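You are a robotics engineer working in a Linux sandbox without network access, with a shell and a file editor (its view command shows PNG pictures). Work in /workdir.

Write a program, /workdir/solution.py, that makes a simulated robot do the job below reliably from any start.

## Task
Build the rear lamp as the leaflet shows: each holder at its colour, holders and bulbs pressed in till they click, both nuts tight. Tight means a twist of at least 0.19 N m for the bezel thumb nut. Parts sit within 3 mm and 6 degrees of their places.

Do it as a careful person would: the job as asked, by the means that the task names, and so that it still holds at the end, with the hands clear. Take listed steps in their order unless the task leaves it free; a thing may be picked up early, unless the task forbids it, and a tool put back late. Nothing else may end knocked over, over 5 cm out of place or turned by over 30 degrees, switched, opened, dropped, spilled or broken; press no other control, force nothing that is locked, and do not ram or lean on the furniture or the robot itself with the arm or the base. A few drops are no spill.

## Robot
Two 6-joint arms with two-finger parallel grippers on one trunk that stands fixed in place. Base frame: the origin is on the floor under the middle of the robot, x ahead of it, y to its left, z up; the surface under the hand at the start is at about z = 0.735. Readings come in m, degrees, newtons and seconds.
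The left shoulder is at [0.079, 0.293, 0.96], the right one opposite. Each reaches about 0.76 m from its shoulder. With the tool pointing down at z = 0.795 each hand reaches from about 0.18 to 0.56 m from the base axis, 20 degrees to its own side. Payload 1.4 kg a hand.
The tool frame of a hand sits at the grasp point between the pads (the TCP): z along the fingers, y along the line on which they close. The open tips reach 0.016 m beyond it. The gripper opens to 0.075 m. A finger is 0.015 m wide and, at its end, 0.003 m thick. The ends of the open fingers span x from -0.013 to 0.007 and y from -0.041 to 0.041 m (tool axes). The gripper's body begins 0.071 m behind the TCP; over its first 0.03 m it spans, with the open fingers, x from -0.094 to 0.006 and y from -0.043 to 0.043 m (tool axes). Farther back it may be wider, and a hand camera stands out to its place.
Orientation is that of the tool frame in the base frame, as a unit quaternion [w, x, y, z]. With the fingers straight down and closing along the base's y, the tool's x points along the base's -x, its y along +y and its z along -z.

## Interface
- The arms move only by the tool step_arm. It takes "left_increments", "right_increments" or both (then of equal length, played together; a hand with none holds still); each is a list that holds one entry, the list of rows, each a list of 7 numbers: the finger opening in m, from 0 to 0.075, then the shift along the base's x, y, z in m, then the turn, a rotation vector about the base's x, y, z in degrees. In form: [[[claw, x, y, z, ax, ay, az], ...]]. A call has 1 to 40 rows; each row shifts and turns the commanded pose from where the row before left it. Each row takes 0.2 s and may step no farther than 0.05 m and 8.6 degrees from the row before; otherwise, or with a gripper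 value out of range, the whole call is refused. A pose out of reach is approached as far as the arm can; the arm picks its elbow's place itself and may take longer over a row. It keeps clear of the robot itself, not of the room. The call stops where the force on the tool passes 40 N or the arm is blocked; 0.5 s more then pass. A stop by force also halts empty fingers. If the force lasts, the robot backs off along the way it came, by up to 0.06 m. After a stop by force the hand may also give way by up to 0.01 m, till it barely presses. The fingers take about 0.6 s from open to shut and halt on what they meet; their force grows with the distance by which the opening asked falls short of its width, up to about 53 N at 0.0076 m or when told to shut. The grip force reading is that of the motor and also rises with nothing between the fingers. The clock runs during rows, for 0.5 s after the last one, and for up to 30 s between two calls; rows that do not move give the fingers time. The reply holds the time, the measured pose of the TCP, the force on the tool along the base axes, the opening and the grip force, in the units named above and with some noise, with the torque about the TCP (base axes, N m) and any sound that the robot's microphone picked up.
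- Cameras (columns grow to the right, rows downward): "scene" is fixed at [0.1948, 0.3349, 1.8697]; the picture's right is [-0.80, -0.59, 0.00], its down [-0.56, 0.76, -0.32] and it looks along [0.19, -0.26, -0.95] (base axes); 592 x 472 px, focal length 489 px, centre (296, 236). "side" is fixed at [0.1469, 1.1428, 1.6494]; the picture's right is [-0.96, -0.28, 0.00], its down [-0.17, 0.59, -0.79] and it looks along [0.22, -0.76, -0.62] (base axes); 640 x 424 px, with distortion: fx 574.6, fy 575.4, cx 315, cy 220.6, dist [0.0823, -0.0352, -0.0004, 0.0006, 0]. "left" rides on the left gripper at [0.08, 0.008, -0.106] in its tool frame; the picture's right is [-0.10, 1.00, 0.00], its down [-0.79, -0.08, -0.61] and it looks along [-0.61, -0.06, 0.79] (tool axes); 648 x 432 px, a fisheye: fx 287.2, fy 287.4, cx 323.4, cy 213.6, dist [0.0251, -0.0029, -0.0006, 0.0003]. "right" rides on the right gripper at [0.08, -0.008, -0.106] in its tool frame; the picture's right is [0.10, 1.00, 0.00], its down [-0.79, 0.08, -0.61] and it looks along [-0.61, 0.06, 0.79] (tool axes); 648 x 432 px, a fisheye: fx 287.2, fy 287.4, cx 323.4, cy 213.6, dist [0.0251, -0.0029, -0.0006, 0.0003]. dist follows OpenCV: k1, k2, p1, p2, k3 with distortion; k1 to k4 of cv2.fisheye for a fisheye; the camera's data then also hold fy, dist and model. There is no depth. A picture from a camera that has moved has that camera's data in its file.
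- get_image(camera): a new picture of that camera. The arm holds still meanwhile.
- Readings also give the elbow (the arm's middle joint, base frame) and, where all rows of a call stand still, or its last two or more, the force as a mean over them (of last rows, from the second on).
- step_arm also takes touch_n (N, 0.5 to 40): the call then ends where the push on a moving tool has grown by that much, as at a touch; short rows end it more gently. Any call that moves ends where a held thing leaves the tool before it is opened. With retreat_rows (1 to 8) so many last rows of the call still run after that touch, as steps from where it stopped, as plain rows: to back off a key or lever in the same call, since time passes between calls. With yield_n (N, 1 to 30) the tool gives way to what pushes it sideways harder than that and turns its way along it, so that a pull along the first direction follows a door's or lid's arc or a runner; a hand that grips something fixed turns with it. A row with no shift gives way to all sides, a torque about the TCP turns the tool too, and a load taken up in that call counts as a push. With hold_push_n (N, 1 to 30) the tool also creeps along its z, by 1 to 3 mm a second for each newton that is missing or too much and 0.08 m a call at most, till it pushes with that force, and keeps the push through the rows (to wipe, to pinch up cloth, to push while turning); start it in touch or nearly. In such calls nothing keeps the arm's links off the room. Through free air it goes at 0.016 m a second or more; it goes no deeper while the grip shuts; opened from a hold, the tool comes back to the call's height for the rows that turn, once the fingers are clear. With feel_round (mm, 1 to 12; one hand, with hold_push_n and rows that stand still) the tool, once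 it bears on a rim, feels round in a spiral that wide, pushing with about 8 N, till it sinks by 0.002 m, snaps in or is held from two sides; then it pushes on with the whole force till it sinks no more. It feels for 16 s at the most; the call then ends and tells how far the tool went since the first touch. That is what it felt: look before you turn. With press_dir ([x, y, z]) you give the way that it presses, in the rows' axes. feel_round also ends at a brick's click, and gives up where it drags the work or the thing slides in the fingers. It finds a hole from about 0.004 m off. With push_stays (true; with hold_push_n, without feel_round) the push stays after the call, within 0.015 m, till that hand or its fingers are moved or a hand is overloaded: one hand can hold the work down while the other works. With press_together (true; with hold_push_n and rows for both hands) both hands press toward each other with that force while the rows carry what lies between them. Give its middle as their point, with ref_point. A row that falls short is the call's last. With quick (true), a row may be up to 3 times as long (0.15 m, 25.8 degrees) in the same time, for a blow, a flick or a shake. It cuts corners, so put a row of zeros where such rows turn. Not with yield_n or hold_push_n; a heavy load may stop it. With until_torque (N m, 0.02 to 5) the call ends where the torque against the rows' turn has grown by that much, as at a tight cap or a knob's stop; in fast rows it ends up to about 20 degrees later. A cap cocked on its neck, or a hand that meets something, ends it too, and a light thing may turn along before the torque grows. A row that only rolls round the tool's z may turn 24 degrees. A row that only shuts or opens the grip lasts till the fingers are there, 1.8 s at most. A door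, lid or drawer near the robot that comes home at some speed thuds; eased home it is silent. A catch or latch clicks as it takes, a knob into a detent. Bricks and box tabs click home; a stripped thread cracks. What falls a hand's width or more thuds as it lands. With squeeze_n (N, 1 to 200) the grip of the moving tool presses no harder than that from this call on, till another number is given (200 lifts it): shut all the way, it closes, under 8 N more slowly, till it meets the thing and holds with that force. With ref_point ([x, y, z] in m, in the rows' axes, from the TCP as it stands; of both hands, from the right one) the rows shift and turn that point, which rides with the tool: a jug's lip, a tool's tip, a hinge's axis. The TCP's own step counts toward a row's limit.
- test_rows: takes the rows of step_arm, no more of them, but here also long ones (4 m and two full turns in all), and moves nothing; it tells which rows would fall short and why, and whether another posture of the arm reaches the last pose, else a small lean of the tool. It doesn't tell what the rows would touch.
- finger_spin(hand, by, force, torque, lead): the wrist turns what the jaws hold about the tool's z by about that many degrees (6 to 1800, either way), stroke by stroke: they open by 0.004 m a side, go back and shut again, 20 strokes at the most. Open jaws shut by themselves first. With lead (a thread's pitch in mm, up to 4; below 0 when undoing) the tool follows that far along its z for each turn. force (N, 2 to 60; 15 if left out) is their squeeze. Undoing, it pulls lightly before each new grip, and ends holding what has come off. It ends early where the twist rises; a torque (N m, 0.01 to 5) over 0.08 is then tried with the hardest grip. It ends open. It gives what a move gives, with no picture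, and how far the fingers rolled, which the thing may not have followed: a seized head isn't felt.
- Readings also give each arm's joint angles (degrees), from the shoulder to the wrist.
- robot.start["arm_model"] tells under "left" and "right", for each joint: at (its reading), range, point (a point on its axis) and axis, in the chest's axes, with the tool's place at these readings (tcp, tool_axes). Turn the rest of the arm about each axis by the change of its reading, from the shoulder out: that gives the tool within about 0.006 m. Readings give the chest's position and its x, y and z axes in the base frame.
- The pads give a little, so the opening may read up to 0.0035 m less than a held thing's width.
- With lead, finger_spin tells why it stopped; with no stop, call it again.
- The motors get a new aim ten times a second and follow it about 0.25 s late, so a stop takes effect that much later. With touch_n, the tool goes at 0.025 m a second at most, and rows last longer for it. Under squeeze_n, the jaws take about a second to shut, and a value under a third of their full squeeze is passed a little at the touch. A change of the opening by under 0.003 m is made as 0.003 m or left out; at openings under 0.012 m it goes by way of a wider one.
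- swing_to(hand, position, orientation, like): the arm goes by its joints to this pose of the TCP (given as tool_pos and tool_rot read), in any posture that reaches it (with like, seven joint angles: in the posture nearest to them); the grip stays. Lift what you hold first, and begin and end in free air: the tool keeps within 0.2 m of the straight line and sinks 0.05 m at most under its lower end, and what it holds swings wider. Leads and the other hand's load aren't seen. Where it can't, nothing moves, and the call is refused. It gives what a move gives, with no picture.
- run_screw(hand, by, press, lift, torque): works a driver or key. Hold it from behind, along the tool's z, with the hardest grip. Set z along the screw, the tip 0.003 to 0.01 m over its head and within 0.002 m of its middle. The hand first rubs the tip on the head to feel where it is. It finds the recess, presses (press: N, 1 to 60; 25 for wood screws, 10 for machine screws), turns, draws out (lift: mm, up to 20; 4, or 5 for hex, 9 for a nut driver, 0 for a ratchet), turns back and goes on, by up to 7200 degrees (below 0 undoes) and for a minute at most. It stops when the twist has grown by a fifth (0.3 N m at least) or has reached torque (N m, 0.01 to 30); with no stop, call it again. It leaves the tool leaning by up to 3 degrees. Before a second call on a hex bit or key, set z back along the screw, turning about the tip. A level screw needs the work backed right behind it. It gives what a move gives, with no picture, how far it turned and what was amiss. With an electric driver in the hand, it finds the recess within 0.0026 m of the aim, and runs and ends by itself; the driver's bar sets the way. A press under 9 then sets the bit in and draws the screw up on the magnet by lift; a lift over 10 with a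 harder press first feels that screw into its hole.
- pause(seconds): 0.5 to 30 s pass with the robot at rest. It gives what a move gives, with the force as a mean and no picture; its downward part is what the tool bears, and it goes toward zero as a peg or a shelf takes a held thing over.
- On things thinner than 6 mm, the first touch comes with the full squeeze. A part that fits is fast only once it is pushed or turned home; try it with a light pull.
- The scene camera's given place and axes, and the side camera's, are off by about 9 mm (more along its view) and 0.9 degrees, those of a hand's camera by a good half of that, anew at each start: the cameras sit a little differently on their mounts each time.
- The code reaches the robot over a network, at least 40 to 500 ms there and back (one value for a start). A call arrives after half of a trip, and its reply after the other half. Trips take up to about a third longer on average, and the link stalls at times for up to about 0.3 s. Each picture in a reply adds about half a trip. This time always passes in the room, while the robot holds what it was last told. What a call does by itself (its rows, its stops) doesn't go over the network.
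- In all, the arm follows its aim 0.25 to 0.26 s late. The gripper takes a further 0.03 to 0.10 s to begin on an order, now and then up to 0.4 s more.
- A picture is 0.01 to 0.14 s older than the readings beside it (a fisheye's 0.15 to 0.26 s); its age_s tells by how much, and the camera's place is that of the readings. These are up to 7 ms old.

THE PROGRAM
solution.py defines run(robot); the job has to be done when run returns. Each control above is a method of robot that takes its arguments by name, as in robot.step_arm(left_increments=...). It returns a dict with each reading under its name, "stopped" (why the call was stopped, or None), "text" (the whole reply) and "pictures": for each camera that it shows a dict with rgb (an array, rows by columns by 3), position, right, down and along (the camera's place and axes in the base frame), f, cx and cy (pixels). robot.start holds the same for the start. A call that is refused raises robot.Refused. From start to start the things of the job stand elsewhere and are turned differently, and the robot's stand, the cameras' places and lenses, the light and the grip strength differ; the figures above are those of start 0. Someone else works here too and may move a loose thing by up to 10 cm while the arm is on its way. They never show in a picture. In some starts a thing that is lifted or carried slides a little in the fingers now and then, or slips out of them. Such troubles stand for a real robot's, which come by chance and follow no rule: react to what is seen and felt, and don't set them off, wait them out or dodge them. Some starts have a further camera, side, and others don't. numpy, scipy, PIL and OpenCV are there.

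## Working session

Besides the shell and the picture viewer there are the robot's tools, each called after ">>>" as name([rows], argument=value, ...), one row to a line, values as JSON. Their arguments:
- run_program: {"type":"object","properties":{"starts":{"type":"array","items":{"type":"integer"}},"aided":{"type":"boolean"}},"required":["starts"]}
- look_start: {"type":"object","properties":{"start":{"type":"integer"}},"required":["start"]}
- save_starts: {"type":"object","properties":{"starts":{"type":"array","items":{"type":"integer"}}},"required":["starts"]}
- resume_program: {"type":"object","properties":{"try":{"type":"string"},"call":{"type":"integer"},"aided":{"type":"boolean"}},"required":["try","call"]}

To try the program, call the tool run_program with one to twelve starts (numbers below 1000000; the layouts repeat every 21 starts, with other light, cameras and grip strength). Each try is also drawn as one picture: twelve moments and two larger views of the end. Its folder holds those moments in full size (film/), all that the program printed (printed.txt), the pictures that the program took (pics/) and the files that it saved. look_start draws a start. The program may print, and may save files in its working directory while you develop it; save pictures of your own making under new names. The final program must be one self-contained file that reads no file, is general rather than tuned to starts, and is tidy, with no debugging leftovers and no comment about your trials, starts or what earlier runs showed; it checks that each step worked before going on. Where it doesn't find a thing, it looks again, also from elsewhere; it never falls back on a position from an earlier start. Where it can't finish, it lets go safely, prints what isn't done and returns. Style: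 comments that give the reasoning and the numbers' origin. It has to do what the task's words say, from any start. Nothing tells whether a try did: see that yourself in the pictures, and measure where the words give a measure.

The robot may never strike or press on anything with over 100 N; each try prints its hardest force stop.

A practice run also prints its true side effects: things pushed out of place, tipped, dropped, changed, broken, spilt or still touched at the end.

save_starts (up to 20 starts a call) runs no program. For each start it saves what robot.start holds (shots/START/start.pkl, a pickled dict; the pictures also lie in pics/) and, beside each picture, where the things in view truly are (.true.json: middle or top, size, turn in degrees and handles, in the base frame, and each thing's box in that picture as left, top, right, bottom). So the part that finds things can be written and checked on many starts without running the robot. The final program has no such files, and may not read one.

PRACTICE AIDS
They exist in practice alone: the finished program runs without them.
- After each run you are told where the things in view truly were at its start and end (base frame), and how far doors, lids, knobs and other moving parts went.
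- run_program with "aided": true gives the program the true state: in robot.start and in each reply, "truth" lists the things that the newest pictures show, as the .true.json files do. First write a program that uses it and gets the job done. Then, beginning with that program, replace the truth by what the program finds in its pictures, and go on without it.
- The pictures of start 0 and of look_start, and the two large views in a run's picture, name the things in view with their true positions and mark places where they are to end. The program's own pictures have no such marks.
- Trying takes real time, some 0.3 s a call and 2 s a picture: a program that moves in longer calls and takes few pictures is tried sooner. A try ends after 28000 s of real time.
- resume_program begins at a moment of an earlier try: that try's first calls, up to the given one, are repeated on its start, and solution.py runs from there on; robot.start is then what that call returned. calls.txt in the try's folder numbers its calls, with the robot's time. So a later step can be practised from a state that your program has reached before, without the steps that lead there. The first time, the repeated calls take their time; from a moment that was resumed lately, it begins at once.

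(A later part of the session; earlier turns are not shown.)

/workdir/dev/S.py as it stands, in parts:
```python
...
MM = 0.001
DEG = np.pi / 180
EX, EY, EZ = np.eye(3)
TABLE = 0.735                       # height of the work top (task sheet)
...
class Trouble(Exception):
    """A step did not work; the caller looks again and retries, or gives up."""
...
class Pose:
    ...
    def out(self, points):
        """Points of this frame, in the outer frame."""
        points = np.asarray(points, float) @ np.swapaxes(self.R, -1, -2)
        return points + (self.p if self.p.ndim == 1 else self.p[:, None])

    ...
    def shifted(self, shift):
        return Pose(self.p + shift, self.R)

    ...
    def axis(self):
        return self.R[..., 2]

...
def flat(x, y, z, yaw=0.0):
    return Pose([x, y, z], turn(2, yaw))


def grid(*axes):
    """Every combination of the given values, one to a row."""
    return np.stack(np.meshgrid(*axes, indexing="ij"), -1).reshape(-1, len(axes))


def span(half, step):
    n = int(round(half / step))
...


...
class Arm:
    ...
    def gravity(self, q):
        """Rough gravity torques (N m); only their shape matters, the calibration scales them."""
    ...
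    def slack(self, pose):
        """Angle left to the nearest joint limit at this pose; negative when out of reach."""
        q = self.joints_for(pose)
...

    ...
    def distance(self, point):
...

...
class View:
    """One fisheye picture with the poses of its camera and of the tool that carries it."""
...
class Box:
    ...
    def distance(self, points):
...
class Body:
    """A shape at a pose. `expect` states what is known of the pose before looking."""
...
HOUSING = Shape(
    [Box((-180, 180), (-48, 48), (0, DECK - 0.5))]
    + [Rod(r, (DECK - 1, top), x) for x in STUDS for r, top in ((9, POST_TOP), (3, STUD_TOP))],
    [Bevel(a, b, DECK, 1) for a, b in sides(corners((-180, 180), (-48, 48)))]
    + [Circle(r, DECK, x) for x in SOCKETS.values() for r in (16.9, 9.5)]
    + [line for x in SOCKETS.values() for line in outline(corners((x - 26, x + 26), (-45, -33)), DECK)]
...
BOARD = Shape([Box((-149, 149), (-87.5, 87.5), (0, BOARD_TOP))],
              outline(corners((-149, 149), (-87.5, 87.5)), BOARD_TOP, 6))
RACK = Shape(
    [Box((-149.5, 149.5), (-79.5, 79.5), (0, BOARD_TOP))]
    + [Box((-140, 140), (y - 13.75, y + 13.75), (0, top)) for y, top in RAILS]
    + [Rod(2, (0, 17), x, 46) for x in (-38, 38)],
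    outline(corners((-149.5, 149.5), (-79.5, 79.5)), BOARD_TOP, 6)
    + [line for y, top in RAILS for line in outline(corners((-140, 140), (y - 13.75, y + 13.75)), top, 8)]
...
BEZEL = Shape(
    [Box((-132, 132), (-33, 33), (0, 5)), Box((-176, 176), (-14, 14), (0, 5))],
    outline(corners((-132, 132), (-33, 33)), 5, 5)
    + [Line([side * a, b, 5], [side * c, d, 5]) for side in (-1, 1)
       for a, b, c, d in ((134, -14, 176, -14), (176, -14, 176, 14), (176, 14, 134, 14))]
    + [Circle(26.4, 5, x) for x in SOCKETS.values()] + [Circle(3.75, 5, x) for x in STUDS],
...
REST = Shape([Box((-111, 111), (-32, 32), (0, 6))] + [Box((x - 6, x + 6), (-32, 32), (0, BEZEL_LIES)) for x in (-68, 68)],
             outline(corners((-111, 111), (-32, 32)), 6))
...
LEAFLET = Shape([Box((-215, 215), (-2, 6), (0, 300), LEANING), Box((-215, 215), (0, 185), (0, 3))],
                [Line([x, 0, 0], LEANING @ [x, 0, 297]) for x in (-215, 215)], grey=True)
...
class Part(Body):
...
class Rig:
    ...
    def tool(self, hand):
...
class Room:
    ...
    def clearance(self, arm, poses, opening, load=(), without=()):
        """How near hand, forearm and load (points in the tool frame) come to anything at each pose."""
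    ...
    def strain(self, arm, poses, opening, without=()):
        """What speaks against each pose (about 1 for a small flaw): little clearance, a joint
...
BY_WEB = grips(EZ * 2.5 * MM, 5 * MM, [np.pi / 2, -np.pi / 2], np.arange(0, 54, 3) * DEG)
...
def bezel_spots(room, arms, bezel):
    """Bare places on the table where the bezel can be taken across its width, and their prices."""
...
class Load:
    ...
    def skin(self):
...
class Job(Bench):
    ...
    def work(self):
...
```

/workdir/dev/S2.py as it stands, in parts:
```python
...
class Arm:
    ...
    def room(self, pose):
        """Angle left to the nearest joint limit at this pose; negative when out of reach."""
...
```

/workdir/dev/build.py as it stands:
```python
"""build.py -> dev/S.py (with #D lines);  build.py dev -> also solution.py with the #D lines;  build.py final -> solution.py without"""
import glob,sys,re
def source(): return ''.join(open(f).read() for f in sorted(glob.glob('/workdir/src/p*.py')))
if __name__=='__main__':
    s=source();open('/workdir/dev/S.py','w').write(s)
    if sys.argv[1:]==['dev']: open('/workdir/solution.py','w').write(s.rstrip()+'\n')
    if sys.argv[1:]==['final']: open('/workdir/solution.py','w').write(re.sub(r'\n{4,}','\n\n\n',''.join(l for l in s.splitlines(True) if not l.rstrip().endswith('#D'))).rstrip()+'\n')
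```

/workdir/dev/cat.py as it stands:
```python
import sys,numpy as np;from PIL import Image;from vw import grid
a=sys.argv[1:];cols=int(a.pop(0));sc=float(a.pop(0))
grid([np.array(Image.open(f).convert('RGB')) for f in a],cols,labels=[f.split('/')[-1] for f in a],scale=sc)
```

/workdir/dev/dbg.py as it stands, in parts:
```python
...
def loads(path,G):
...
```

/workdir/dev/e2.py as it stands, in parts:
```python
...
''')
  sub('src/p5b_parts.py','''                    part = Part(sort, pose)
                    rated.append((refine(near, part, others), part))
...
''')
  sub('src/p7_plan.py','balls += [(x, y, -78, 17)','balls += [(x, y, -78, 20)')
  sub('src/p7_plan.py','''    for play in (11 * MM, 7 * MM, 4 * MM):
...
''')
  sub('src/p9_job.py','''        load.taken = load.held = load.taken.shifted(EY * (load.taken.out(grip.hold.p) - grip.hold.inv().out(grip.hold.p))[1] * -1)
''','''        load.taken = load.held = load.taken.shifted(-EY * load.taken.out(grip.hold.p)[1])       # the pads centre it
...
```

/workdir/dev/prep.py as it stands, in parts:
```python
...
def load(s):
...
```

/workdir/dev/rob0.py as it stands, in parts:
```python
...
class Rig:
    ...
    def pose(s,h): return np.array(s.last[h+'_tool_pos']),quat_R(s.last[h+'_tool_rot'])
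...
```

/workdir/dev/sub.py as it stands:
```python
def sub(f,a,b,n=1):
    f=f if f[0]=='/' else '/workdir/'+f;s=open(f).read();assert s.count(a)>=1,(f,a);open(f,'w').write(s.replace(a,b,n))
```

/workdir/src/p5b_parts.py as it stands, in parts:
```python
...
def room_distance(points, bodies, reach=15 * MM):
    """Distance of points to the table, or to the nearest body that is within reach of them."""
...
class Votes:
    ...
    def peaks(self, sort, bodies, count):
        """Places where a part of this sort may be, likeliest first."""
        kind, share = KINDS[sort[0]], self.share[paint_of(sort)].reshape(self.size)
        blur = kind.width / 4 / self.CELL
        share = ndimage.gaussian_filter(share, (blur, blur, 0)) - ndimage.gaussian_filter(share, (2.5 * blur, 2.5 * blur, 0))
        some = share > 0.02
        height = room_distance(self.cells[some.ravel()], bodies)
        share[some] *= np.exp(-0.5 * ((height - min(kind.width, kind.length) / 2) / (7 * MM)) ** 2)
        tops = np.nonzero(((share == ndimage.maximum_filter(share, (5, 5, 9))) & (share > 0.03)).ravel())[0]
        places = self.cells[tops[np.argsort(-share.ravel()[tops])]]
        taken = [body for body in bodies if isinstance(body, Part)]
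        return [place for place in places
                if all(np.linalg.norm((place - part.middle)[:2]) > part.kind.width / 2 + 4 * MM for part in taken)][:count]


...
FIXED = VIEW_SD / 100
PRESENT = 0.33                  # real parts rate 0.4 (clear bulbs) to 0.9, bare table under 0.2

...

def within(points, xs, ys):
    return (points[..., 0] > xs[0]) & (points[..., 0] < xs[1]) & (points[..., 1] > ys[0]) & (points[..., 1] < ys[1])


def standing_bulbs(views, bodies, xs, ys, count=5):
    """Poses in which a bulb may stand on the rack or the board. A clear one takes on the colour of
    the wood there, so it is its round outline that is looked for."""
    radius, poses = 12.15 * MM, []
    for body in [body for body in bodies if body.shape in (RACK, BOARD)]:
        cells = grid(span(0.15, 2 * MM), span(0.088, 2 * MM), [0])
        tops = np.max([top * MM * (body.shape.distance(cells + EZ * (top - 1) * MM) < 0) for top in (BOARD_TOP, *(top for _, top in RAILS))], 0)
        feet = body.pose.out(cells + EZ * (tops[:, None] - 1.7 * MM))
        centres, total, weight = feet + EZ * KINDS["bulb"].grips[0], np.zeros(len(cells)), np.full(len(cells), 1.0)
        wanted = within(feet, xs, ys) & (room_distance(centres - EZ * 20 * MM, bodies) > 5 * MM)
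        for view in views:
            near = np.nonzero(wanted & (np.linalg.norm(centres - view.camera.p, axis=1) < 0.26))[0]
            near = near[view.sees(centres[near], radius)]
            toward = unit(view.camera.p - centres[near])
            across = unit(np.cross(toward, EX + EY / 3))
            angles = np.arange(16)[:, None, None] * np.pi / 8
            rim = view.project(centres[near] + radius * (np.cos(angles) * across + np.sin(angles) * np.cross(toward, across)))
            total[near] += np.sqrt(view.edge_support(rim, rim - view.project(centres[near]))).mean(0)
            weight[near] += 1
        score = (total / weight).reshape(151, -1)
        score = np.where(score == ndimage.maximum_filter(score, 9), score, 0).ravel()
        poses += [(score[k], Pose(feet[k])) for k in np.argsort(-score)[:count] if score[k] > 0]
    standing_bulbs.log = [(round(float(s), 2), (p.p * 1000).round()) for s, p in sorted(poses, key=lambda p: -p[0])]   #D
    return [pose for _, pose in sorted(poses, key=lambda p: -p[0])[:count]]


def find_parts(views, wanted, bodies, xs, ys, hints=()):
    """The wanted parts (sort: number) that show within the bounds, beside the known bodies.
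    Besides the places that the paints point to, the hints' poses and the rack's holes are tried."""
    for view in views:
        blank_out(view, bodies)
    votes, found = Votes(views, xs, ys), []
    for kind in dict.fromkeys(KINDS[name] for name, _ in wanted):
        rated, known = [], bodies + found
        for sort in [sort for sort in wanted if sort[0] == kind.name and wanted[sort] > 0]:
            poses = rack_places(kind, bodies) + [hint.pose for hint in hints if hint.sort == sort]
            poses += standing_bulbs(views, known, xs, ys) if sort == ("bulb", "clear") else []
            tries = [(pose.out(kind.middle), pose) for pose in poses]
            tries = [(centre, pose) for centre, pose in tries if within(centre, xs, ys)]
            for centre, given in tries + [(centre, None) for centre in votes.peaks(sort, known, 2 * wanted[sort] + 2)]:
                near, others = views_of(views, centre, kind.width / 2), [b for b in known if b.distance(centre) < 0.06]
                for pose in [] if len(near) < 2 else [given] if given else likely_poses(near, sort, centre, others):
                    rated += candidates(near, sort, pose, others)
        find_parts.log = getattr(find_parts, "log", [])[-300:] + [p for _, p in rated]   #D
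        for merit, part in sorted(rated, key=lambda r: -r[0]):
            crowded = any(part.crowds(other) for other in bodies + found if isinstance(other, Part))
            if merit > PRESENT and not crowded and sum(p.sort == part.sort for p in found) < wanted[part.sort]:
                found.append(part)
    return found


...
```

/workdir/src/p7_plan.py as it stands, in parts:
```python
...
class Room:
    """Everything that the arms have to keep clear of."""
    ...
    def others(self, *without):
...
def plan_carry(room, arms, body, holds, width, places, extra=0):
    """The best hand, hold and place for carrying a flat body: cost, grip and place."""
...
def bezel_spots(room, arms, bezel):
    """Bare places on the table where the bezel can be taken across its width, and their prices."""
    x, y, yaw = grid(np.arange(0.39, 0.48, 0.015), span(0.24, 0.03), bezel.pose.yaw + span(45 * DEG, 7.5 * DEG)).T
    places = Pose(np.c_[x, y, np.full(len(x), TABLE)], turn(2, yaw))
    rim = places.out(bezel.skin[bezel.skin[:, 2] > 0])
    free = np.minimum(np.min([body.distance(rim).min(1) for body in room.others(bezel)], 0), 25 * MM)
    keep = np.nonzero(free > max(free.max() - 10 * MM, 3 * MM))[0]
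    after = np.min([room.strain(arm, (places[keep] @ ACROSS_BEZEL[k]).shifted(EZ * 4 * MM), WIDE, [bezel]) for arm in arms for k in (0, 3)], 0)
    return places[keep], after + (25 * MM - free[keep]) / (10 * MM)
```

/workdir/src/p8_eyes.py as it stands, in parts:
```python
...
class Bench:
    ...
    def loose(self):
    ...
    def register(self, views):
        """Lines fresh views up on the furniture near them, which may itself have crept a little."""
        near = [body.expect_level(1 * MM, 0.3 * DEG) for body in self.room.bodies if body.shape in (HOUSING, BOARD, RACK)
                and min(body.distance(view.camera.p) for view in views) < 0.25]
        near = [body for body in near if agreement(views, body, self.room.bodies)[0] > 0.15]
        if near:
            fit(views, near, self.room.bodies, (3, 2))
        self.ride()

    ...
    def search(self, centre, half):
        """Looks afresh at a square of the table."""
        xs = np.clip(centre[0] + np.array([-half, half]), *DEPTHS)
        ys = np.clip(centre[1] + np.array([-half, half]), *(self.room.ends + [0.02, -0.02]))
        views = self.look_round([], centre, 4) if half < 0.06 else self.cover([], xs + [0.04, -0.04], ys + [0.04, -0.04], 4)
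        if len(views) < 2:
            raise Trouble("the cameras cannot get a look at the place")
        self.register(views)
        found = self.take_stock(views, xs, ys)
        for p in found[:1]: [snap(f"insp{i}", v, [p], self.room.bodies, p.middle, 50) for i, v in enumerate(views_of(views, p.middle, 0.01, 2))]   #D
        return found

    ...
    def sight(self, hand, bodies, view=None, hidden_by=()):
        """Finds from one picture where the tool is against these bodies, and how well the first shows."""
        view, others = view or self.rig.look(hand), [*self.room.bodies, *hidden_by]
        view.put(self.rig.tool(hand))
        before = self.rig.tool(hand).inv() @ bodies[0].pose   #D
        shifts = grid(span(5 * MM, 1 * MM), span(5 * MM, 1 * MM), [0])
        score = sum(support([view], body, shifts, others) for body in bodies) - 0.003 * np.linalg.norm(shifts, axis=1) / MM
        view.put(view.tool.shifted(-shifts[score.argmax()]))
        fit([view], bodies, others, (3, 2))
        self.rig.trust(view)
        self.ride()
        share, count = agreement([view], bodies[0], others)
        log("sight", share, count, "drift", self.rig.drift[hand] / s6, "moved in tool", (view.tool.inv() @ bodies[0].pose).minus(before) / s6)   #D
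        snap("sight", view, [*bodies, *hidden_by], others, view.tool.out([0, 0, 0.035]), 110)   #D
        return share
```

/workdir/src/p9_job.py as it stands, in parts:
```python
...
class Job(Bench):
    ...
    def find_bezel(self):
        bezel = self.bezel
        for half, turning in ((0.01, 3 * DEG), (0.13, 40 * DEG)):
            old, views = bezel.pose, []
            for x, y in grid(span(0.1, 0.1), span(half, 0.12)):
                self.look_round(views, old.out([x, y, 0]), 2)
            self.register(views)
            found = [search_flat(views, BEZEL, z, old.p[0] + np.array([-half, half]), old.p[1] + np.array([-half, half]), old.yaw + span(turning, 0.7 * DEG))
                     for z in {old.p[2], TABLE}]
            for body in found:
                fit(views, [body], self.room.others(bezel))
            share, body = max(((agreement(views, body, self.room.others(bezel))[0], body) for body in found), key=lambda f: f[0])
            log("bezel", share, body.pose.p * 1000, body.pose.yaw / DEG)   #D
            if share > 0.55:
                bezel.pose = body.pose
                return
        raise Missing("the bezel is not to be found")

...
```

```bash
cd /workdir/dev && cat > e3.py <<'E'
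from e2 import *
sub('src/p5b_parts.py','''        wanted = within(feet, xs, ys) & (room_distance(centres - EZ * 20 * MM, bodies) > 5 * MM)
''','''        wanted = within(feet, xs, ys) & unclaimed(feet, bodies)
''')
sub('src/p5b_parts.py','''        taken = [body for body in bodies if isinstance(body, Part)]
        return [place for place in places
                if all(np.linalg.norm((place - part.middle)[:2]) > part.kind.width / 2 + 4 * MM for part in taken)][:count]
''','''        return list(places[unclaimed(places, bodies)][:count])


def within(points, xs, ys):
    return (points[..., 0] > xs[0]) & (points[..., 0] < xs[1]) & (points[..., 1] > ys[0]) & (points[..., 1] < ys[1])


def unclaimed(points, bodies):
    """Which of the points are not where a known part already is."""
    free = np.ones(len(points), bool)
    for part in [body for body in bodies if isinstance(body, Part)]:
        free &= np.linalg.norm((points - part.middle)[:, :2], axis=1) > part.kind.width / 2 + 4 * MM
    return free
''')
sub('src/p5b_parts.py','''def within(points, xs, ys):
    return (points[..., 0] > xs[0]) & (points[..., 0] < xs[1]) & (points[..., 1] > ys[0]) & (points[..., 1] < ys[1])


def standing_bulbs(''','def standing_bulbs(')
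sub('src/p8_eyes.py','''        if len(views) < 2:
            raise Trouble("the cameras cannot get a look at the place")
        self.register(views)
''','''        self.register(views)
''')
sub('src/p8_eyes.py','''                and min(body.distance(view.camera.p) for view in views) < 0.25]''','''                and any(body.distance(view.camera.p) < 0.25 for view in views)]''')
E
python3 e3.py; python3 build.py dev; cat > ../tmp/exp.py <<'E'
b=[p for p in job.loose() if p.sort==('bulb','clear')][0];b.pose=flat(.4475,-.382,TABLE+0.0073)
for x in job.room.bodies: x.skin=x.kind.skin if isinstance(x,Part) else x.shape.skin
try: job.work()
except Trouble as t: print(t)
E
echo /workdir/runs/017_start0/ck/920.pkl > ../tmp/resume
```

```text
(no output)
```

>>> resume_program(try="017_start0", call=920, aided=true)

```text
start 0: the program ran to its end; ended at 2280 s after 362 calls; force stops 0; side effects: none; picture: runs/018_start0/film.png
truly, at the start (base frame, m): rear lamp housing middle [0.45, 0.015, 0.771], turned -90.0 degrees; reflector cup middle [0.471, 0.544, 0.754], turned 21.0 degrees; amber lens middle [0.534, 0.418, 0.763], turned -180.0 degrees; reflector cup middle [0.446, 0.418, 0.757], turned -180.0 degrees; red lens middle [0.691, 0.311, 0.754], turned -146.0 degrees; reflector cup middle [0.446, 0.342, 0.757], turned -180.0 degrees; red lens middle [0.557, 0.512, 0.763], turned 13.0 degrees; reflector cup middle [0.461, 0.243, 0.757], turned 167.0 degrees; clear lens middle [0.566, 0.234, 0.76], turned -2.0 degrees; lamp bezel middle [0.578, -0.002, 0.761], turned -83.0 degrees; orange bulb holder middle [0.418, -0.185, 0.746], turned 106.0 degrees; amber flasher bulb middle [0.485, -0.312, 0.768], turned 0.0 degrees; red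 bulb holder middle [0.369, -0.411, 0.747], turned 31.0 degrees; clear signal bulb middle [0.522, -0.447, 0.754], turned -36.0 degrees; blue bulb holder middle [0.423, -0.556, 0.747], turned 107.0 degrees; clear signal bulb middle [0.459, -0.383, 0.768], turned 142.0 degrees
truly, at the end (base frame, m): rear lamp housing middle [0.311, 0.005, 0.771], turned -91.0 degrees; reflector cup middle [0.31, -0.097, 0.768], turned 176.0 degrees; amber lens middle [0.313, 0.106, 0.794], turned 133.0 degrees; reflector cup middle [0.311, -0.029, 0.768], turned -123.0 degrees; red lens middle [0.313, 0.039, 0.794], turned 71.0 degrees; reflector cup middle [0.312, 0.038, 0.768], turned 16.0 degrees; red lens middle [0.311, -0.029, 0.794], turned 134.0 degrees; reflector cup middle [0.313, 0.106, 0.768], turned -61.0 degrees; clear lens middle [0.31, -0.096, 0.794], turned -98.0 degrees; lamp bezel middle [0.578, -0.002, 0.761], turned -83.0 degrees; orange bulb holder middle [0.313, 0.107, 0.76], turned 164.0 degrees; red bulb holder middle [0.312, 0.039, 0.76], turned 47.0 degrees; clear signal bulb middle [0.311, -0.029, 0.784], turned -177.0 degrees; blue bulb holder middle [0.311, -0.029, 0.76], turned 4.0 degrees; clear signal bulb middle [0.308, -0.098, 0.784], turned 83.0 degrees; white bulb holder middle [0.309, -0.097, 0.76], turned 175.0 degrees
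the bezel cannot be gripped
```

```bash
cd /workdir; grep -E "checkpoint|TROUBLE|SEAT|purpose|grip |bezel|across|web|SLID$|snap" runs/018_start0/out.txt | cut -c1-200; cat tmp/x4.out
```

```text
[920] checkpoint 11 ('bulb', 'clear') 102 t=1639.1
[929] grip right cost 0.00 tilt 0.01 opening 35.00
[944] purpose home
[949] SLID
[992]    >> step_arm heard: snap
[995] checkpoint 12 ('lens', 'amber') -102 t=1774.7
[1004] grip left cost 0.00 tilt 0.29 opening 61.40
[1020] purpose home
[1036] SEAT amber lens [-0.21 -0.78  0.53 -0.12 -0.32  0.02] 0.70
[1036] checkpoint 13 ('lens', 'red') -34 t=1836.1
[1044] grip left cost 1.83 tilt 35.12 opening 61.40
[1058] purpose home
[1075] SEAT red lens [ 0.04  0.1  -0.44 -0.28 -0.32 -0.01] 0.71
[1075] checkpoint 14 ('lens', 'red') 34 t=1894.3
[1083] grip left cost 0.03 tilt 0.18 opening 61.40
[1097] purpose home
[1114] SEAT red lens [ 0.83  0.19  0.88 -0.16 -0.34  0.02] 0.77
[1114] checkpoint 15 ('lens', 'clear') 102 t=1956.8
[1122] grip left cost 0.49 tilt 3.40 opening 61.40
[1125] TROUBLE the thing is no longer where it was
[1134] grip left cost 0.49 tilt 3.38 opening 61.40
[1137] TROUBLE the thing is no longer where it was
[1146] grip left cost 0.49 tilt 3.15 opening 61.40
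[1149] TROUBLE the thing is no longer where it was
[1158] grip left cost 0.50 tilt 2.90 opening 61.40
[1161] TROUBLE the thing is no longer where it was
[1170] grip left cost 0.57 tilt 6.60 opening 61.40
[1186] purpose home
[1199] SEAT clear lens [-0.21  0.39 -0.22 -0.06  0.29 -0.  ] 0.92
[1199] checkpoint 16 ('bezel', 'grey') 0 t=2099.0
[1208] bezel 0.45 [565.66  -0.61 758.99] -82.56
[1232] bezel 0.57 [566.05  -1.43 758.99] -82.49
[1232] across inf
[1232] web inf None None
[1232] TROUBLE the bezel cannot be gripped
[1242] bezel 0.61 [565.96  -1.43 758.99] -82.64
[1242] across inf
[1242] web inf None None
[1242] TROUBLE the bezel cannot be gripped
[1252] bezel 0.72 [566.2   -1.56 758.99] -82.56
[1252] across inf
[1252] web inf None None
[1252] TROUBLE the bezel cannot be gripped
[1262] bezel 0.63 [565.79  -1.37 758.99] -82.63
[1262] across inf
[1262] web inf None None
[1262] TROUBLE the bezel cannot be gripped
[1272] bezel 0.63 [565.95  -1.38 758.99] -82.63
[1272] across inf
[1272] web inf None None
[1272] TROUBLE the bezel cannot be gripped
[1282] bezel 0.67 [565.69  -1.43 758.99] -82.61
[1282] across inf
[1282] web inf None None
[1282] TROUBLE the bezel cannot be gripped
106 18 aml 0.91/0.30H rel 0.92/-0.01H cll 0.92/0.00 grc 0.86/0.00 orh 0.87/0.33H reh 0.92/0.40H blh 0.89/0.41H whh 1.00/0.16 brn 0.72/0.32H amb 0.73/0.34H clb 0.59/0.30 []
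107 18 aml 0.92/0.29H rel 0.90/0.25 cll 0.95/0.00 grc 0.68/0.00 orh 0.84/0.35H reh 0.98/0.37H blh 0.90/0.43H whh 0.98/0.18 brn 0.82/0.29 amb 0.76/0.32H clb 0.55/0.26 []
108 18 aml 0.86/0.00 rel 0.93/0.29H cll 0.89/0.00 grc 0.77/-0.08 orh 0.86/0.30 reh 0.91/0.41H blh 0.95/0.44H whh 0.97/0.19 brn 0.77/0.36 amb 0.69/0.35H clb 0.51/0.24 []
109 18 aml 0.92/0.29H rel 0.97/0.23 cll 0.92/0.00 grc 0.82/0.51 orh 0.97/0.25 reh 0.92/0.42H blh 0.92/0.43H whh 0.99/0.17 brn 0.82/0.29 amb 0.73/0.29 clb 0.60/0.52 []
110 18 aml 0.92/0.30H rel 0.77/0.12 cll 0.84/0.00 grc 0.88/0.00 orh 0.87/0.39H reh 0.83/0.41H blh 0.90/0.47H whh 0.97/0.18 brn 0.84/0.23 amb 0.74/0.37H clb 0.62/0.21 []
111 18 aml 0.93/0.28H rel 0.95/-0.07H cll 0.87/0.00 grc 0.84/0.27H orh 0.81/0.36H reh 0.91/0.38H blh 0.88/0.43H whh 0.98/0.16 brn 0.71/0.30H amb 0.68/0.32H clb 0.54/0.27 []
112 18 aml 0.86/0.00 rel 0.80/0.14 cll 0.82/0.00 grc 0.85/0.45 orh 0.82/0.36H reh 0.79/0.39H blh 0.95/0.42H whh 0.97/0.43 brn 0.84/0.33 amb 0.75/0.32H clb 0.60/0.49 []
113 18 aml 0.81/0.00 rel 0.73/0.29H cll 0.86/0.00 grc 0.84/0.00 orh 0.92/0.28H reh 1.02/0.36H blh 0.91/0.38H whh 0.92/0.17 brn 0.81/0.24 amb 0.76/0.33H clb 0.59/0.42 []
114 18 aml 0.97/0.27H rel 0.88/0.03H cll 0.94/0.00 grc 0.79/0.19 orh 0.98/0.39H reh 0.99/0.39H blh 0.91/0.45H whh 0.95/0.16 brn 0.76/0.28H amb 0.72/0.39H clb 0.55/0.34 []
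115 18 aml 0.96/0.26 rel 0.95/-0.01H cll 0.90/0.00 grc 0.70/0.00 orh 0.81/0.35H reh 0.84/0.41H blh 1.03/0.45H whh 1.00/0.14 brn 0.62/0.31 amb 0.71/0.35H clb 0.52/0.21 []
116 18 aml 0.92/0.28H rel 0.86/0.01H cll 0.81/0.00 grc 0.81/0.00 orh 0.88/0.36H reh 0.87/0.37H blh 0.84/0.47H whh 0.99/0.17 brn 0.89/0.28 amb 0.74/0.35H clb 0.55/0.17 []
117 18 aml 0.94/0.27H rel 0.90/0.02H cll 0.90/0.00 grc 0.82/0.11H orh 0.96/0.39H reh 0.90/0.41H blh 0.84/0.45H whh 1.00/0.18 brn 0.87/0.30 amb 0.72/0.35H clb 0.56/0.31 []
118 18 aml 0.90/0.30 rel 0.84/0.28H cll 0.95/0.00 grc 0.68/0.21 orh 0.89/0.25 reh 0.93/0.24H blh 0.86/0.46H whh 0.99/0.52 brn 0.88/0.30H amb 0.76/0.36H clb 0.48/0.47 ['clear signal bulb']
119 18 aml 0.89/0.30H rel 0.87/0.04H cll 0.81/0.00 grc 0.85/0.00 orh 0.90/0.37H reh 0.96/0.37H blh 0.83/0.39H whh 0.91/0.18 brn 0.61/0.32 amb 0.71/0.33H clb 0.54/0.44H []
120 18 aml 0.93/0.29H rel 0.76/0.05H cll 0.91/0.00 grc 0.73/0.00 orh 0.86/0.42H reh 0.90/0.40H blh 1.05/0.42H whh 1.01/0.19 brn 0.77/0.33H amb 0.57/0.37H clb 0.60/0.45 []
121 18 aml 0.92/0.27H rel 0.87/0.24 cll 0.84/0.00 grc 0.85/0.00 orh 0.82/0.32H reh 0.79/0.48 blh 0.73/0.41H whh 0.95/0.18 brn 0.59/0.22 amb 0.71/0.33H clb 0.49/0.28 []
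122 18 aml 0.94/0.26 rel 0.94/-0.02H cll 0.86/0.00 grc 0.84/0.00 orh 1.00/0.35H reh 0.94/0.42H blh 0.89/0.47H whh 0.99/0.16 brn 0.88/0.23 amb 0.76/0.34H clb 0.57/0.20 []
123 18 aml 0.87/0.26H rel 0.85/0.08 cll 0.94/0.00 grc 0.87/0.04 orh 0.74/0.26 reh 0.89/0.40H blh 0.90/0.44H whh 1.00/0.20 brn 0.83/0.27H amb 0.72/0.36H clb 0.66/0.24 []
124 18 aml 0.92/0.13H rel 0.95/0.29H cll 0.90/0.00 grc 0.83/0.00 orh 0.95/0.37H reh 0.90/0.38H blh 0.92/0.43H whh 1.01/0.17 brn 0.71/0.24 amb 0.80/0.36H clb 0.62/0.27 []
125 17 aml 0.98/0.29H rel 0.91/0.15 cll 0.87/0.00 grc 0.63/0.41 orh 1.00/0.35H reh 0.93/0.39H blh 0.92/0.46H whh 0.99/0.45 brn 0.79/0.32H amb 0.75/0.37H clb 0.55/0.43 []
126 18 aml 0.94/0.30H rel 0.94/0.26H cll 0.74/0.00 grc 0.77/0.00 orh 0.67/0.37H reh 0.87/0.25H blh 0.95/0.38H whh 0.98/0.19 brn 0.89/0.27 amb 0.74/0.29H clb 0.65/0.48 []
```

View /workdir/runs/018_start0/film.png

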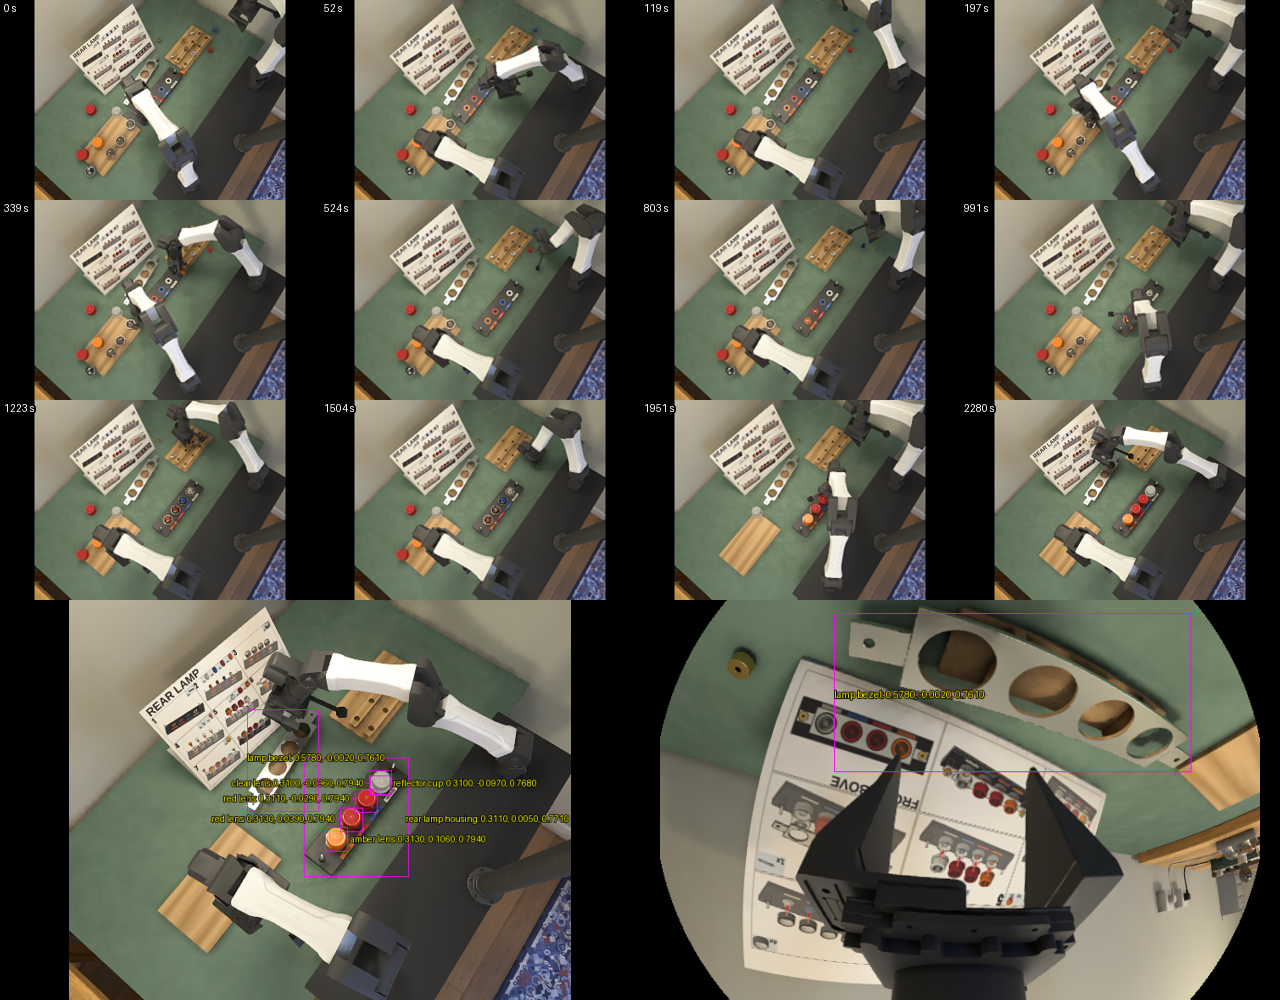

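```bash
cd /workdir; sed -n '/^\[1114\] checkpoint/,/^\[1186\]/p' runs/018_start0/out.txt | cut -c1-180 | head -50; cd dev; python3 cat.py 5 0.5 ../runs/018_start0/dbg/112[0-9]_*.jpg ../runs/018_start0/dbg/117[0-9]_*.jpg
```

```text
[1114] checkpoint 15 ('lens', 'clear') 102 t=1956.8
[1122]   found clear lens [553.68 234.29 758.73] tilt 12.57 merit 0.78 [-0.1   0.09 -1.38]
[1122] grip left cost 0.49 tilt 3.40 opening 61.40
[1124]    lowered 42 [ 0.06 -1.61 -0.31  0.05  0.1  -0.33] lag [ 0.35  0.39 -1.43  1.   -0.42 -0.64]
[1125] sight 0.23 117 drift [-1.79 -1.7   0.46 -0.05  0.08  0.  ] moved in tool [-0.88  7.05  0.88  0.72 -0.3  -0.12]
[1125] TROUBLE the thing is no longer where it was
[1134]   found clear lens [553.81 234.13 759.37] tilt 12.60 merit 0.75 [-3.43 -3.7   0.64]
[1134] grip left cost 0.49 tilt 3.38 opening 61.40
[1136]    lowered 42 [-3.57 -0.94 -7.61  0.22  0.84 -0.7 ] lag [ 0.3  -0.52 -0.47  0.57 -0.35 -0.4 ]
[1137] sight 0.29 115 drift [-1.46 -1.65 -0.13 -0.08  0.02 -0.  ] moved in tool [ 0.51  6.45 -0.16  0.65  0.83 -0.17]
[1137] TROUBLE the thing is no longer where it was
[1146]   found clear lens [553.66 233.79 759.22] tilt 12.97 merit 0.79 [-3.37 -3.6  -0.11]
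[1146] grip left cost 0.49 tilt 3.15 opening 61.40
[1148]    lowered 42 [-0.69 -0.96 -4.18  0.09  0.42 -0.46] lag [ 0.26  0.34 -1.61  1.15 -0.27 -0.65]
[1149] sight 0.22 116 drift [-1.77 -1.8   0.22 -0.07  0.06  0.  ] moved in tool [ 0.03  7.31  0.36  0.6   0.14 -0.23]
[1149] TROUBLE the thing is no longer where it was
[1158]   found clear lens [553.79 233.73 759.27] tilt 13.45 merit 0.78 [-3.48 -3.63  0.07]
[1158] grip left cost 0.50 tilt 2.90 opening 61.40
[1160]    lowered 42 [-0.63 -0.36 -2.33  0.08  0.48 -0.19] lag [ 0.26 -0.35  0.31 -0.28 -0.35 -0.56]
[1161] sight 0.14 117 drift [-2.94 -1.32 -1.32 -0.05  0.13  0.01] moved in tool [-0.34  7.06  1.87  0.81  0.24 -0.27]
[1161] TROUBLE the thing is no longer where it was
[1170]   found clear lens [554.05 233.96 759.51] tilt 13.40 merit 0.79 [-4.77 -2.12  0.15]
[1170] grip left cost 0.57 tilt 6.60 opening 61.40
[1172]    lowered 42 [ 0.47 -0.95  0.36 -0.06 -0.26 -0.2 ] lag [ 0.27  0.44 -1.17  0.95 -0.48 -0.77]
[1173] sight 0.84 117 drift [-1.06 -0.88 -0.61 -0.04  0.04  0.  ] moved in tool [ 0.37  5.31 -1.28  0.17 -0.05 -0.25]
[1174]    lowered 22 [ 2.04 -2.32  2.28 -0.06 -0.42 -0.26] lag [ 0.5   0.26 -0.28  0.67 -0.49 -0.73]
[1175] sight 0.84 117 drift [-0.77 -0.74 -0.77 -0.02  0.04  0.01] moved in tool [-0.01  1.77 -0.39  0.07 -0.5  -0.05]
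[1180]    hover 0 [ 2.17 -0.73  6.21]
[1182]    lowered 0 [ 0.2   0.11  1.56 -0.08 -0.25  0.24] lag [ 0.36  0.64 -0.63  0.5  -0.05 -0.76]
[1184] shut 50.20 of 50.40 25.40 [ 0.8   0.79  1.43  0.01 -0.32 -0.02]
[1186] in hand 0.85 [ 0.39 -0.62  0.34  0.91 -0.19 -0.33] TRUE d [ 7.2 -3.5 -2.5] tilt 14 mine 13.3
```

View /workdir/tmp/m.png

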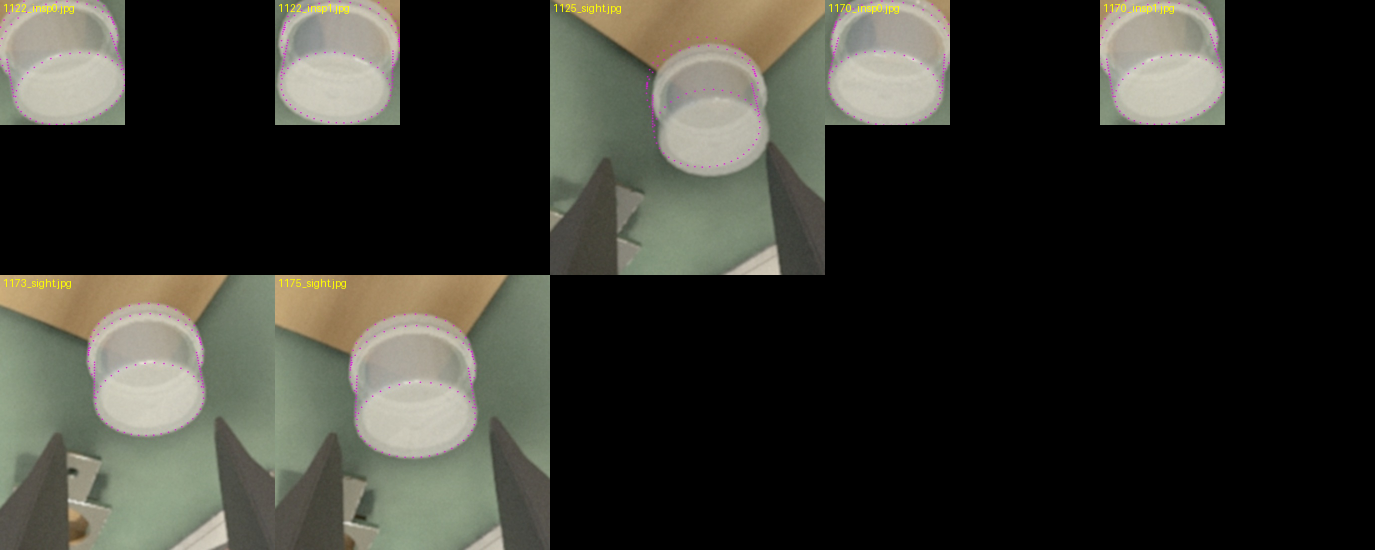

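```bash
cd /workdir && ls runs/018_start0 runs/018_start0/pics | head -20; sed -n 1123,1126p runs/018_start0/calls.txt | cut -c1-300; cd dev; cat > x5.py <<'E'
from x1 import *
import json,glob
job=dbg.loads('/workdir/runs/018_start0/ck/1199.pkl',vars(S))
arm=job.arms['left'];print(arm.error/np.r_[[DEG]*6,[MM]*3,[DEG]*6]);print(job.arms['right'].error/np.r_[[DEG]*6,[MM]*3,[DEG]*6])
for f in sorted(glob.glob('/workdir/runs/018_start0/pics/*left.json')):
    n=int(f.split('/')[-1].split('_')[0])
    if 1114<n<1127 or 1170<n<1177 or 194<n<207 or 250<n<257:
        p=json.load(open(f));p['rgb']=None;v=View(p,arm,job.rig.mount['left'],0.06);print(n,v.q/DEG,v.tool.p*1000,arm.gravity(v.q))
room=job.room;bz=job.bezel;arms=list(job.arms.values())
print(bz.pose.p,[ (b.pose.p*1000) for b in room.bodies if b.shape in(LEAFLET,REST)])
for a in arms:
    poses=(bz.pose@BY_WEB).shifted(EZ*3*MM)
    print(a.hand,'slack',(a.slack(poses)/DEG).round().reshape(2,-1),'\n clear',(room.clearance(a,poses,0.029,without=[bz])/MM).round().reshape(2,-1),'\n',room.strain(a,poses,0.029,[bz]).reshape(2,-1))
pl,ex=bezel_spots(room,arms,bz);print(len(ex),np.sort(ex)[:10])
E
python3 x5.py
```

```text
runs/018_start0:
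calls.txt
ck
dbg
film
film.png
out.txt
pics
printed.txt
solution.py
stock

runs/018_start0/pics:
1009_right.json
1009_right.png
1012_right.json
1012_right.png
1014_right.json
1014_right.png
1042_right.json
1123 1975.0 s step_arm
1124 1976.9 s step_arm
1125 1977.1 s get_image
1126 1979.1 s step_arm
[ 0.64  0.26 -0.13  3.33 -2.07 -0.37 -0.33  2.28 -4.33  0.14 -1.03  0.05  0.04  0.23  0.22]
[-0.66  0.53 -0.44  2.96  2.16 -0.18 -2.15 -1.14 -5.61 -0.01 -1.26  0.05  0.03  0.3   0.22]
1116 [-0.04 69.3  43.37 28.7   5.77  6.41] [677.65 315.06 789.09] [ 0.   12.39  5.36  0.84 -0.04  0.  ]
1125 [-0.05 67.81 42.57 31.54  6.01  6.39] [674.35 315.59 804.54] [ 0.   12.33  5.38  0.83 -0.04  0.  ]
[ 0.57 -0.    0.76] [array([658.77, -15.27, 735.  ]), array([565.77,  -1.27, 735.  ])]
left slack [[-57. -57. -57. -57. -57. -57. -57. -57. -57. -57.  16.  24.  31.  37.  42.  47.  51.  52.]
 [-57. -57. -57. -57. -57. -57. -57. -57. -57. -57. -57. -57. -57. -57. -57. -57. -57. -57.]] 
 clear [[ 18.  18.  18.  18.  17.  17.  17.  16.  16.  16.  16.  16.  16.  15.  15.  15.  15.  12.]
 [ 18.  18.  18.  18.  17.  17.  11.   5.  -2.  -8. -14. -20. -26. -31. -30. -25. -21. -20.]] 
 [[ inf  inf  inf  inf  inf  inf  inf  inf  inf  inf 0.45 0.54 0.64 0.75 0.87 1.   1.14 1.29]
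 [ inf  inf  inf  inf  inf  inf  inf  inf  inf  inf  inf  inf  inf  inf  inf  inf  inf  inf]]
right slack [[-57. -57. -57. -57. -57. -57. -57. -57. -57.  17.  27.  35.  41.  47.  52.  57.  61.  64.]
 [-57. -57. -57. -57. -57. -57. -57. -57. -57. -57. -57. -57. -57. -57. -57. -57. -57. -57.]] 
 clear [[ 18.  18.  18.  18.  17.  17.  17.  16.  16.  16.  16.  16.  16.  15.  15.  15.  15.  12.]
 [ 18.  18.  18.  18.  17.  17.  11.   5.  -2.  -8. -14. -20. -26. -31. -30. -25. -21. -20.]] 
 [[ inf  inf  inf  inf  inf  inf  inf  inf  inf 0.36 0.45 0.54 0.64 0.75 0.87 1.   1.14 1.29]
 [ inf  inf  inf  inf  inf  inf  inf  inf  inf  inf  inf  inf  inf  inf  inf  inf  inf  inf]]
32 [0.03 0.03 0.03 0.03 0.06 0.06 0.06 0.06 0.06 0.09]
```

```bash
cd /workdir/dev; cat > e3.py <<'E'
from e2 import *
sub('src/p7_plan.py','grid(np.arange(0.39, 0.48, 0.015), span(0.24, 0.03), bezel.pose.yaw + span(45 * DEG, 7.5 * DEG)).T','grid(np.arange(0.28, 0.54, 0.02), span(0.44, 0.04), bezel.pose.yaw + span(60 * DEG, 10 * DEG)).T')
sub('src/p7_plan.py','''    rim = places.out(bezel.skin[bezel.skin[:, 2] > 0])
    free = np.minimum(np.min([body.distance(rim).min(1) for body in room.others(bezel)], 0), 25 * MM)
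    keep = np.nonzero(free > max(free.max() - 10 * MM, 3 * MM))[0]
''','''    rim = places.out(grid(span(0.176, 0.022), span(0.033, 0.033), [0.005]))
    free = np.min([body.distance(rim).min(1) for body in room.others(bezel)] + [room.distance(rim + EZ * 0.04).min(1)], 0)
    free, keep = np.minimum(free, 25 * MM), np.nonzero(free > 10 * MM)[0]
''')
sub('src/p7_plan.py','''    return places[keep], after + (25 * MM - free[keep]) / (10 * MM)''','''    return places[keep[after < 6]], (after + (25 * MM - free[keep]) / (10 * MM))[after < 6]''')
E
python3 e3.py; cat > x6.py <<'E'
from x1 import *
import pickle,json
job=dbg.loads('/workdir/runs/018_start0/ck/1199.pkl',vars(S));arms=list(job.arms.values())
for s in range(106,127):
    d=pickle.load(open(f'/workdir/tmp/data/{s}.pkl','rb'));B=[Body(sh,b.pose) for sh,b in zip((HOUSING,BOARD,RACK,BEZEL,LEAFLET,REST),d['B'])]
    F,_=pickle.load(open(f'/workdir/tmp/data/F{s}.pkl','rb'));nuts=[Part(p.sort,p.pose) for p in F if p.sort[0]=='nut']
    room=Room();room.bodies=[job.housing,*job.fitted,*B[1:],*nuts];room.ends=np.array([B[2].pose.p[1]-0.3,B[1].pose.p[1]+0.3]);bz=B[3]
    t=time.time();pl,ex=bezel_spots(room,arms,bz);c,g,p=plan_carry(room,arms,bz,BY_WEB,0.018,pl,ex)
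    print(s,(bz.pose.p*1000).round(),round(bz.pose.yaw/DEG),len(ex),round(c,2),g and (g.hand,round(np.arccos(-g.hold.axis[2])/DEG),(p.p*1000).round(),round(p.yaw/DEG)),round(time.time()-t,1),[(n.pose.p*1000).round().tolist() for n in nuts])
E
python3 x6.py
```

```text
106 [631.  50. 759.] -88 257 1.56 ('left', 36, array([340., 320., 740.]), -58) 0.3 [[583.0, -341.0, 744.0], [620.0, -301.0, 739.0]]
107 [560. -84. 759.] -91 82 0.6 ('right', 18, array([ 320., -440.,  739.]), -91) 0.3 [[560.0, -505.0, 744.0], [534.0, -407.0, 743.0]]
108 [631. 133. 759.] -85 197 1.17 ('left', 30, array([320., 400., 740.]), -65) 0.3 [[685.0, -273.0, 734.0], [591.0, -283.0, 744.0]]
109 [625.  51. 759.] -88 272 1.56 ('left', 36, array([340., 320., 740.]), -58) 0.3 [[584.0, -234.0, 744.0], [609.0, -391.0, 743.0]]
110 [574.  51. 759.] -90 88 0.85 ('left', 24, array([340., 400., 740.]), -90) 0.3 [[600.0, -224.0, 735.0], [538.0, -392.0, 743.0]]
111 [599.  69. 759.] -88 198 1.0 ('left', 27, array([320., 360., 740.]), -58) 0.3 [[722.0, -189.0, 732.0], [577.0, -323.0, 744.0]]
112 [563. 112. 759.] -90 61 0.5 ('left', 15, array([320., 400., 739.]), -90) 0.2 [[623.0, -266.0, 736.0], [565.0, -186.0, 737.0]]
113 [599. -23. 759.] -90 117 1.36 ('right', 33, array([ 340., -440.,  740.]), -90) 0.3 [[583.0, -471.0, 744.0], [564.0, -396.0, 743.0]]
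114 [606.  64. 759.] -89 236 1.17 ('left', 30, array([320., 360., 740.]), -59) 0.3 [[614.0, -368.0, 743.0], [583.0, -246.0, 744.0]]
115 [634.   3. 759.] -82 288 2.02 ('right', 42, array([ 340., -440.,  741.]), -102) 0.4 [[684.0, -246.0, 735.0], [616.0, -390.0, 739.0]]
116 [614.  65. 759.] -90 258 1.17 ('left', 30, array([320., 360., 740.]), -60) 0.3 [[624.0, -280.0, 735.0], [676.0, -371.0, 734.0]]
117 [614.  55. 759.] -90 235 1.36 ('left', 33, array([320., 360., 740.]), -60) 0.3 [[659.0, -274.0, 735.0], [584.0, -335.0, 744.0]]
118 [631. 102. 759.] -86 251 1.19 ('left', 30, array([320., 400., 740.]), -66) 0.3 [[634.0, -255.0, 735.0], [637.0, -327.0, 734.0]]
119 [594.  46. 759.] -88 93 1.17 ('left', 30, array([340., 400., 740.]), -88) 0.3 [[554.0, -357.0, 744.0], [586.0, -267.0, 738.0]]
120 [596.  -9. 759.] -90 100 1.37 ('right', 33, array([ 340., -440.,  740.]), -90) 0.3 [[691.0, -349.0, 735.0], [539.0, -390.0, 745.0]]
121 [603.  -5. 759.] -93 191 1.56 ('left', 36, array([320., 440., 740.]), -123) 0.3 [[593.0, -298.0, 742.0], [615.0, -444.0, 733.0]]
122 [612.  63. 759.] -88 237 1.17 ('left', 30, array([320., 360., 740.]), -58) 0.3 [[663.0, -214.0, 736.0], [592.0, -313.0, 744.0]]
123 [589.  93. 759.] -88 97 0.79 ('left', 21, array([320., 360., 740.]), -58) 0.3 [[575.0, -214.0, 737.0], [540.0, -293.0, 744.0]]
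124 [572. -18. 759.] -84 71 1.37 ('right', 27, array([480., -40., 740.]), -84) 0.3 [[659.0, -360.0, 735.0], [601.0, -484.0, 730.0]]
125 [617.  98. 759.] -88 279 1.03 ('left', 27, array([320., 360., 740.]), -58) 0.3 [[602.0, -369.0, 743.0], [572.0, 113.0, 748.0]]
126 [567.  -2. 759.] -83 74 1.56 ('right', 27, array([ 320., -440.,  740.]), -73) 0.3 [[655.0, -280.0, 735.0], [528.0, -361.0, 744.0]]
```

```bash
cd /workdir/dev; cat > e3.py <<'E'
from e2 import *
sub('src/p5b_parts.py','PRESENT = 0.33                  # real parts rate 0.4 (clear bulbs) to 0.9, bare table under 0.2','''# The least rating at which a part is believed: about midway between those of real parts and of
# their look-alikes, such as the housing's coloured rings.
PRESENT = {"holder": 0.55, "cup": 0.48, "bulb": 0.41, "lens": 0.45, "nut": 0.45}''')
sub('src/p5b_parts.py','merit > PRESENT and','merit > PRESENT[kind.name] and')
sub('src/p8_eyes.py','''        shifts = grid(span(5 * MM, 1 * MM), span(5 * MM, 1 * MM), [0])
''','''        shifts = grid(span(12 * MM, 1 * MM), span(12 * MM, 1 * MM), [0])
''')
sub('src/p8_eyes.py','''        log("sight", share,''','''        log("sight", "q", view.q / DEG, share,''')
sub('src/p9_job.py','if share > 0.55:','if share > 0.38:')
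E
python3 e3.py; python3 build.py dev; rm ../tmp/exp.py; echo /workdir/runs/018_start0/ck/1199.pkl > ../tmp/resume
```

```text
(no output)
```

>>> resume_program(try="018_start0", call=1199, aided=true)

```text
start 0: the program ran to its end; ended at 2248 s after 82 calls; force stops 0; side effects: rl bezel is still touched; picture: runs/019_start0/film.png
truly, at the start (base frame, m): rear lamp housing middle [0.45, 0.015, 0.771], turned -90.0 degrees; reflector cup middle [0.471, 0.544, 0.754], turned 21.0 degrees; amber lens middle [0.534, 0.418, 0.763], turned -180.0 degrees; reflector cup middle [0.446, 0.418, 0.757], turned -180.0 degrees; red lens middle [0.691, 0.311, 0.754], turned -146.0 degrees; reflector cup middle [0.446, 0.342, 0.757], turned -180.0 degrees; red lens middle [0.557, 0.512, 0.763], turned 13.0 degrees; reflector cup middle [0.461, 0.243, 0.757], turned 167.0 degrees; clear lens middle [0.566, 0.234, 0.76], turned -2.0 degrees; lamp bezel middle [0.578, -0.002, 0.761], turned -83.0 degrees; orange bulb holder middle [0.418, -0.185, 0.746], turned 106.0 degrees; amber flasher bulb middle [0.485, -0.312, 0.768], turned 0.0 degrees; red bulb holder middle [0.369, -0.411, 0.747], turned 31.0 degrees; clear signal bulb middle [0.522, -0.447, 0.754], turned -36.0 degrees; blue bulb holder middle [0.423, -0.556, 0.747], turned 107.0 degrees; clear signal bulb middle [0.459, -0.383, 0.768], turned 142.0 degrees
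truly, at the end (base frame, m): rear lamp housing middle [0.311, 0.005, 0.771], turned -91.0 degrees; reflector cup middle [0.31, -0.096, 0.768], turned 176.0 degrees; amber lens middle [0.313, 0.106, 0.794], turned 133.0 degrees; reflector cup middle [0.311, -0.029, 0.768], turned -123.0 degrees; red lens middle [0.313, 0.039, 0.794], turned 71.0 degrees; reflector cup middle [0.312, 0.038, 0.768], turned 16.0 degrees; red lens middle [0.311, -0.029, 0.794], turned 130.0 degrees; reflector cup middle [0.313, 0.106, 0.768], turned -61.0 degrees; clear lens middle [0.31, -0.096, 0.794], turned -98.0 degrees; lamp bezel middle [0.309, 0.003, 0.816], turned 89.0 degrees; orange bulb holder middle [0.313, 0.107, 0.76], turned 164.0 degrees; amber flasher bulb middle [0.313, 0.107, 0.784], turned 23.0 degrees; red bulb holder middle [0.312, 0.039, 0.76], turned 47.0 degrees; clear signal bulb middle [0.311, -0.029, 0.784], turned -177.0 degrees; blue bulb holder middle [0.311, -0.029, 0.76], turned 4.0 degrees; clear signal bulb middle [0.309, -0.097, 0.784], turned 83.0 degrees
Not done: stop
```

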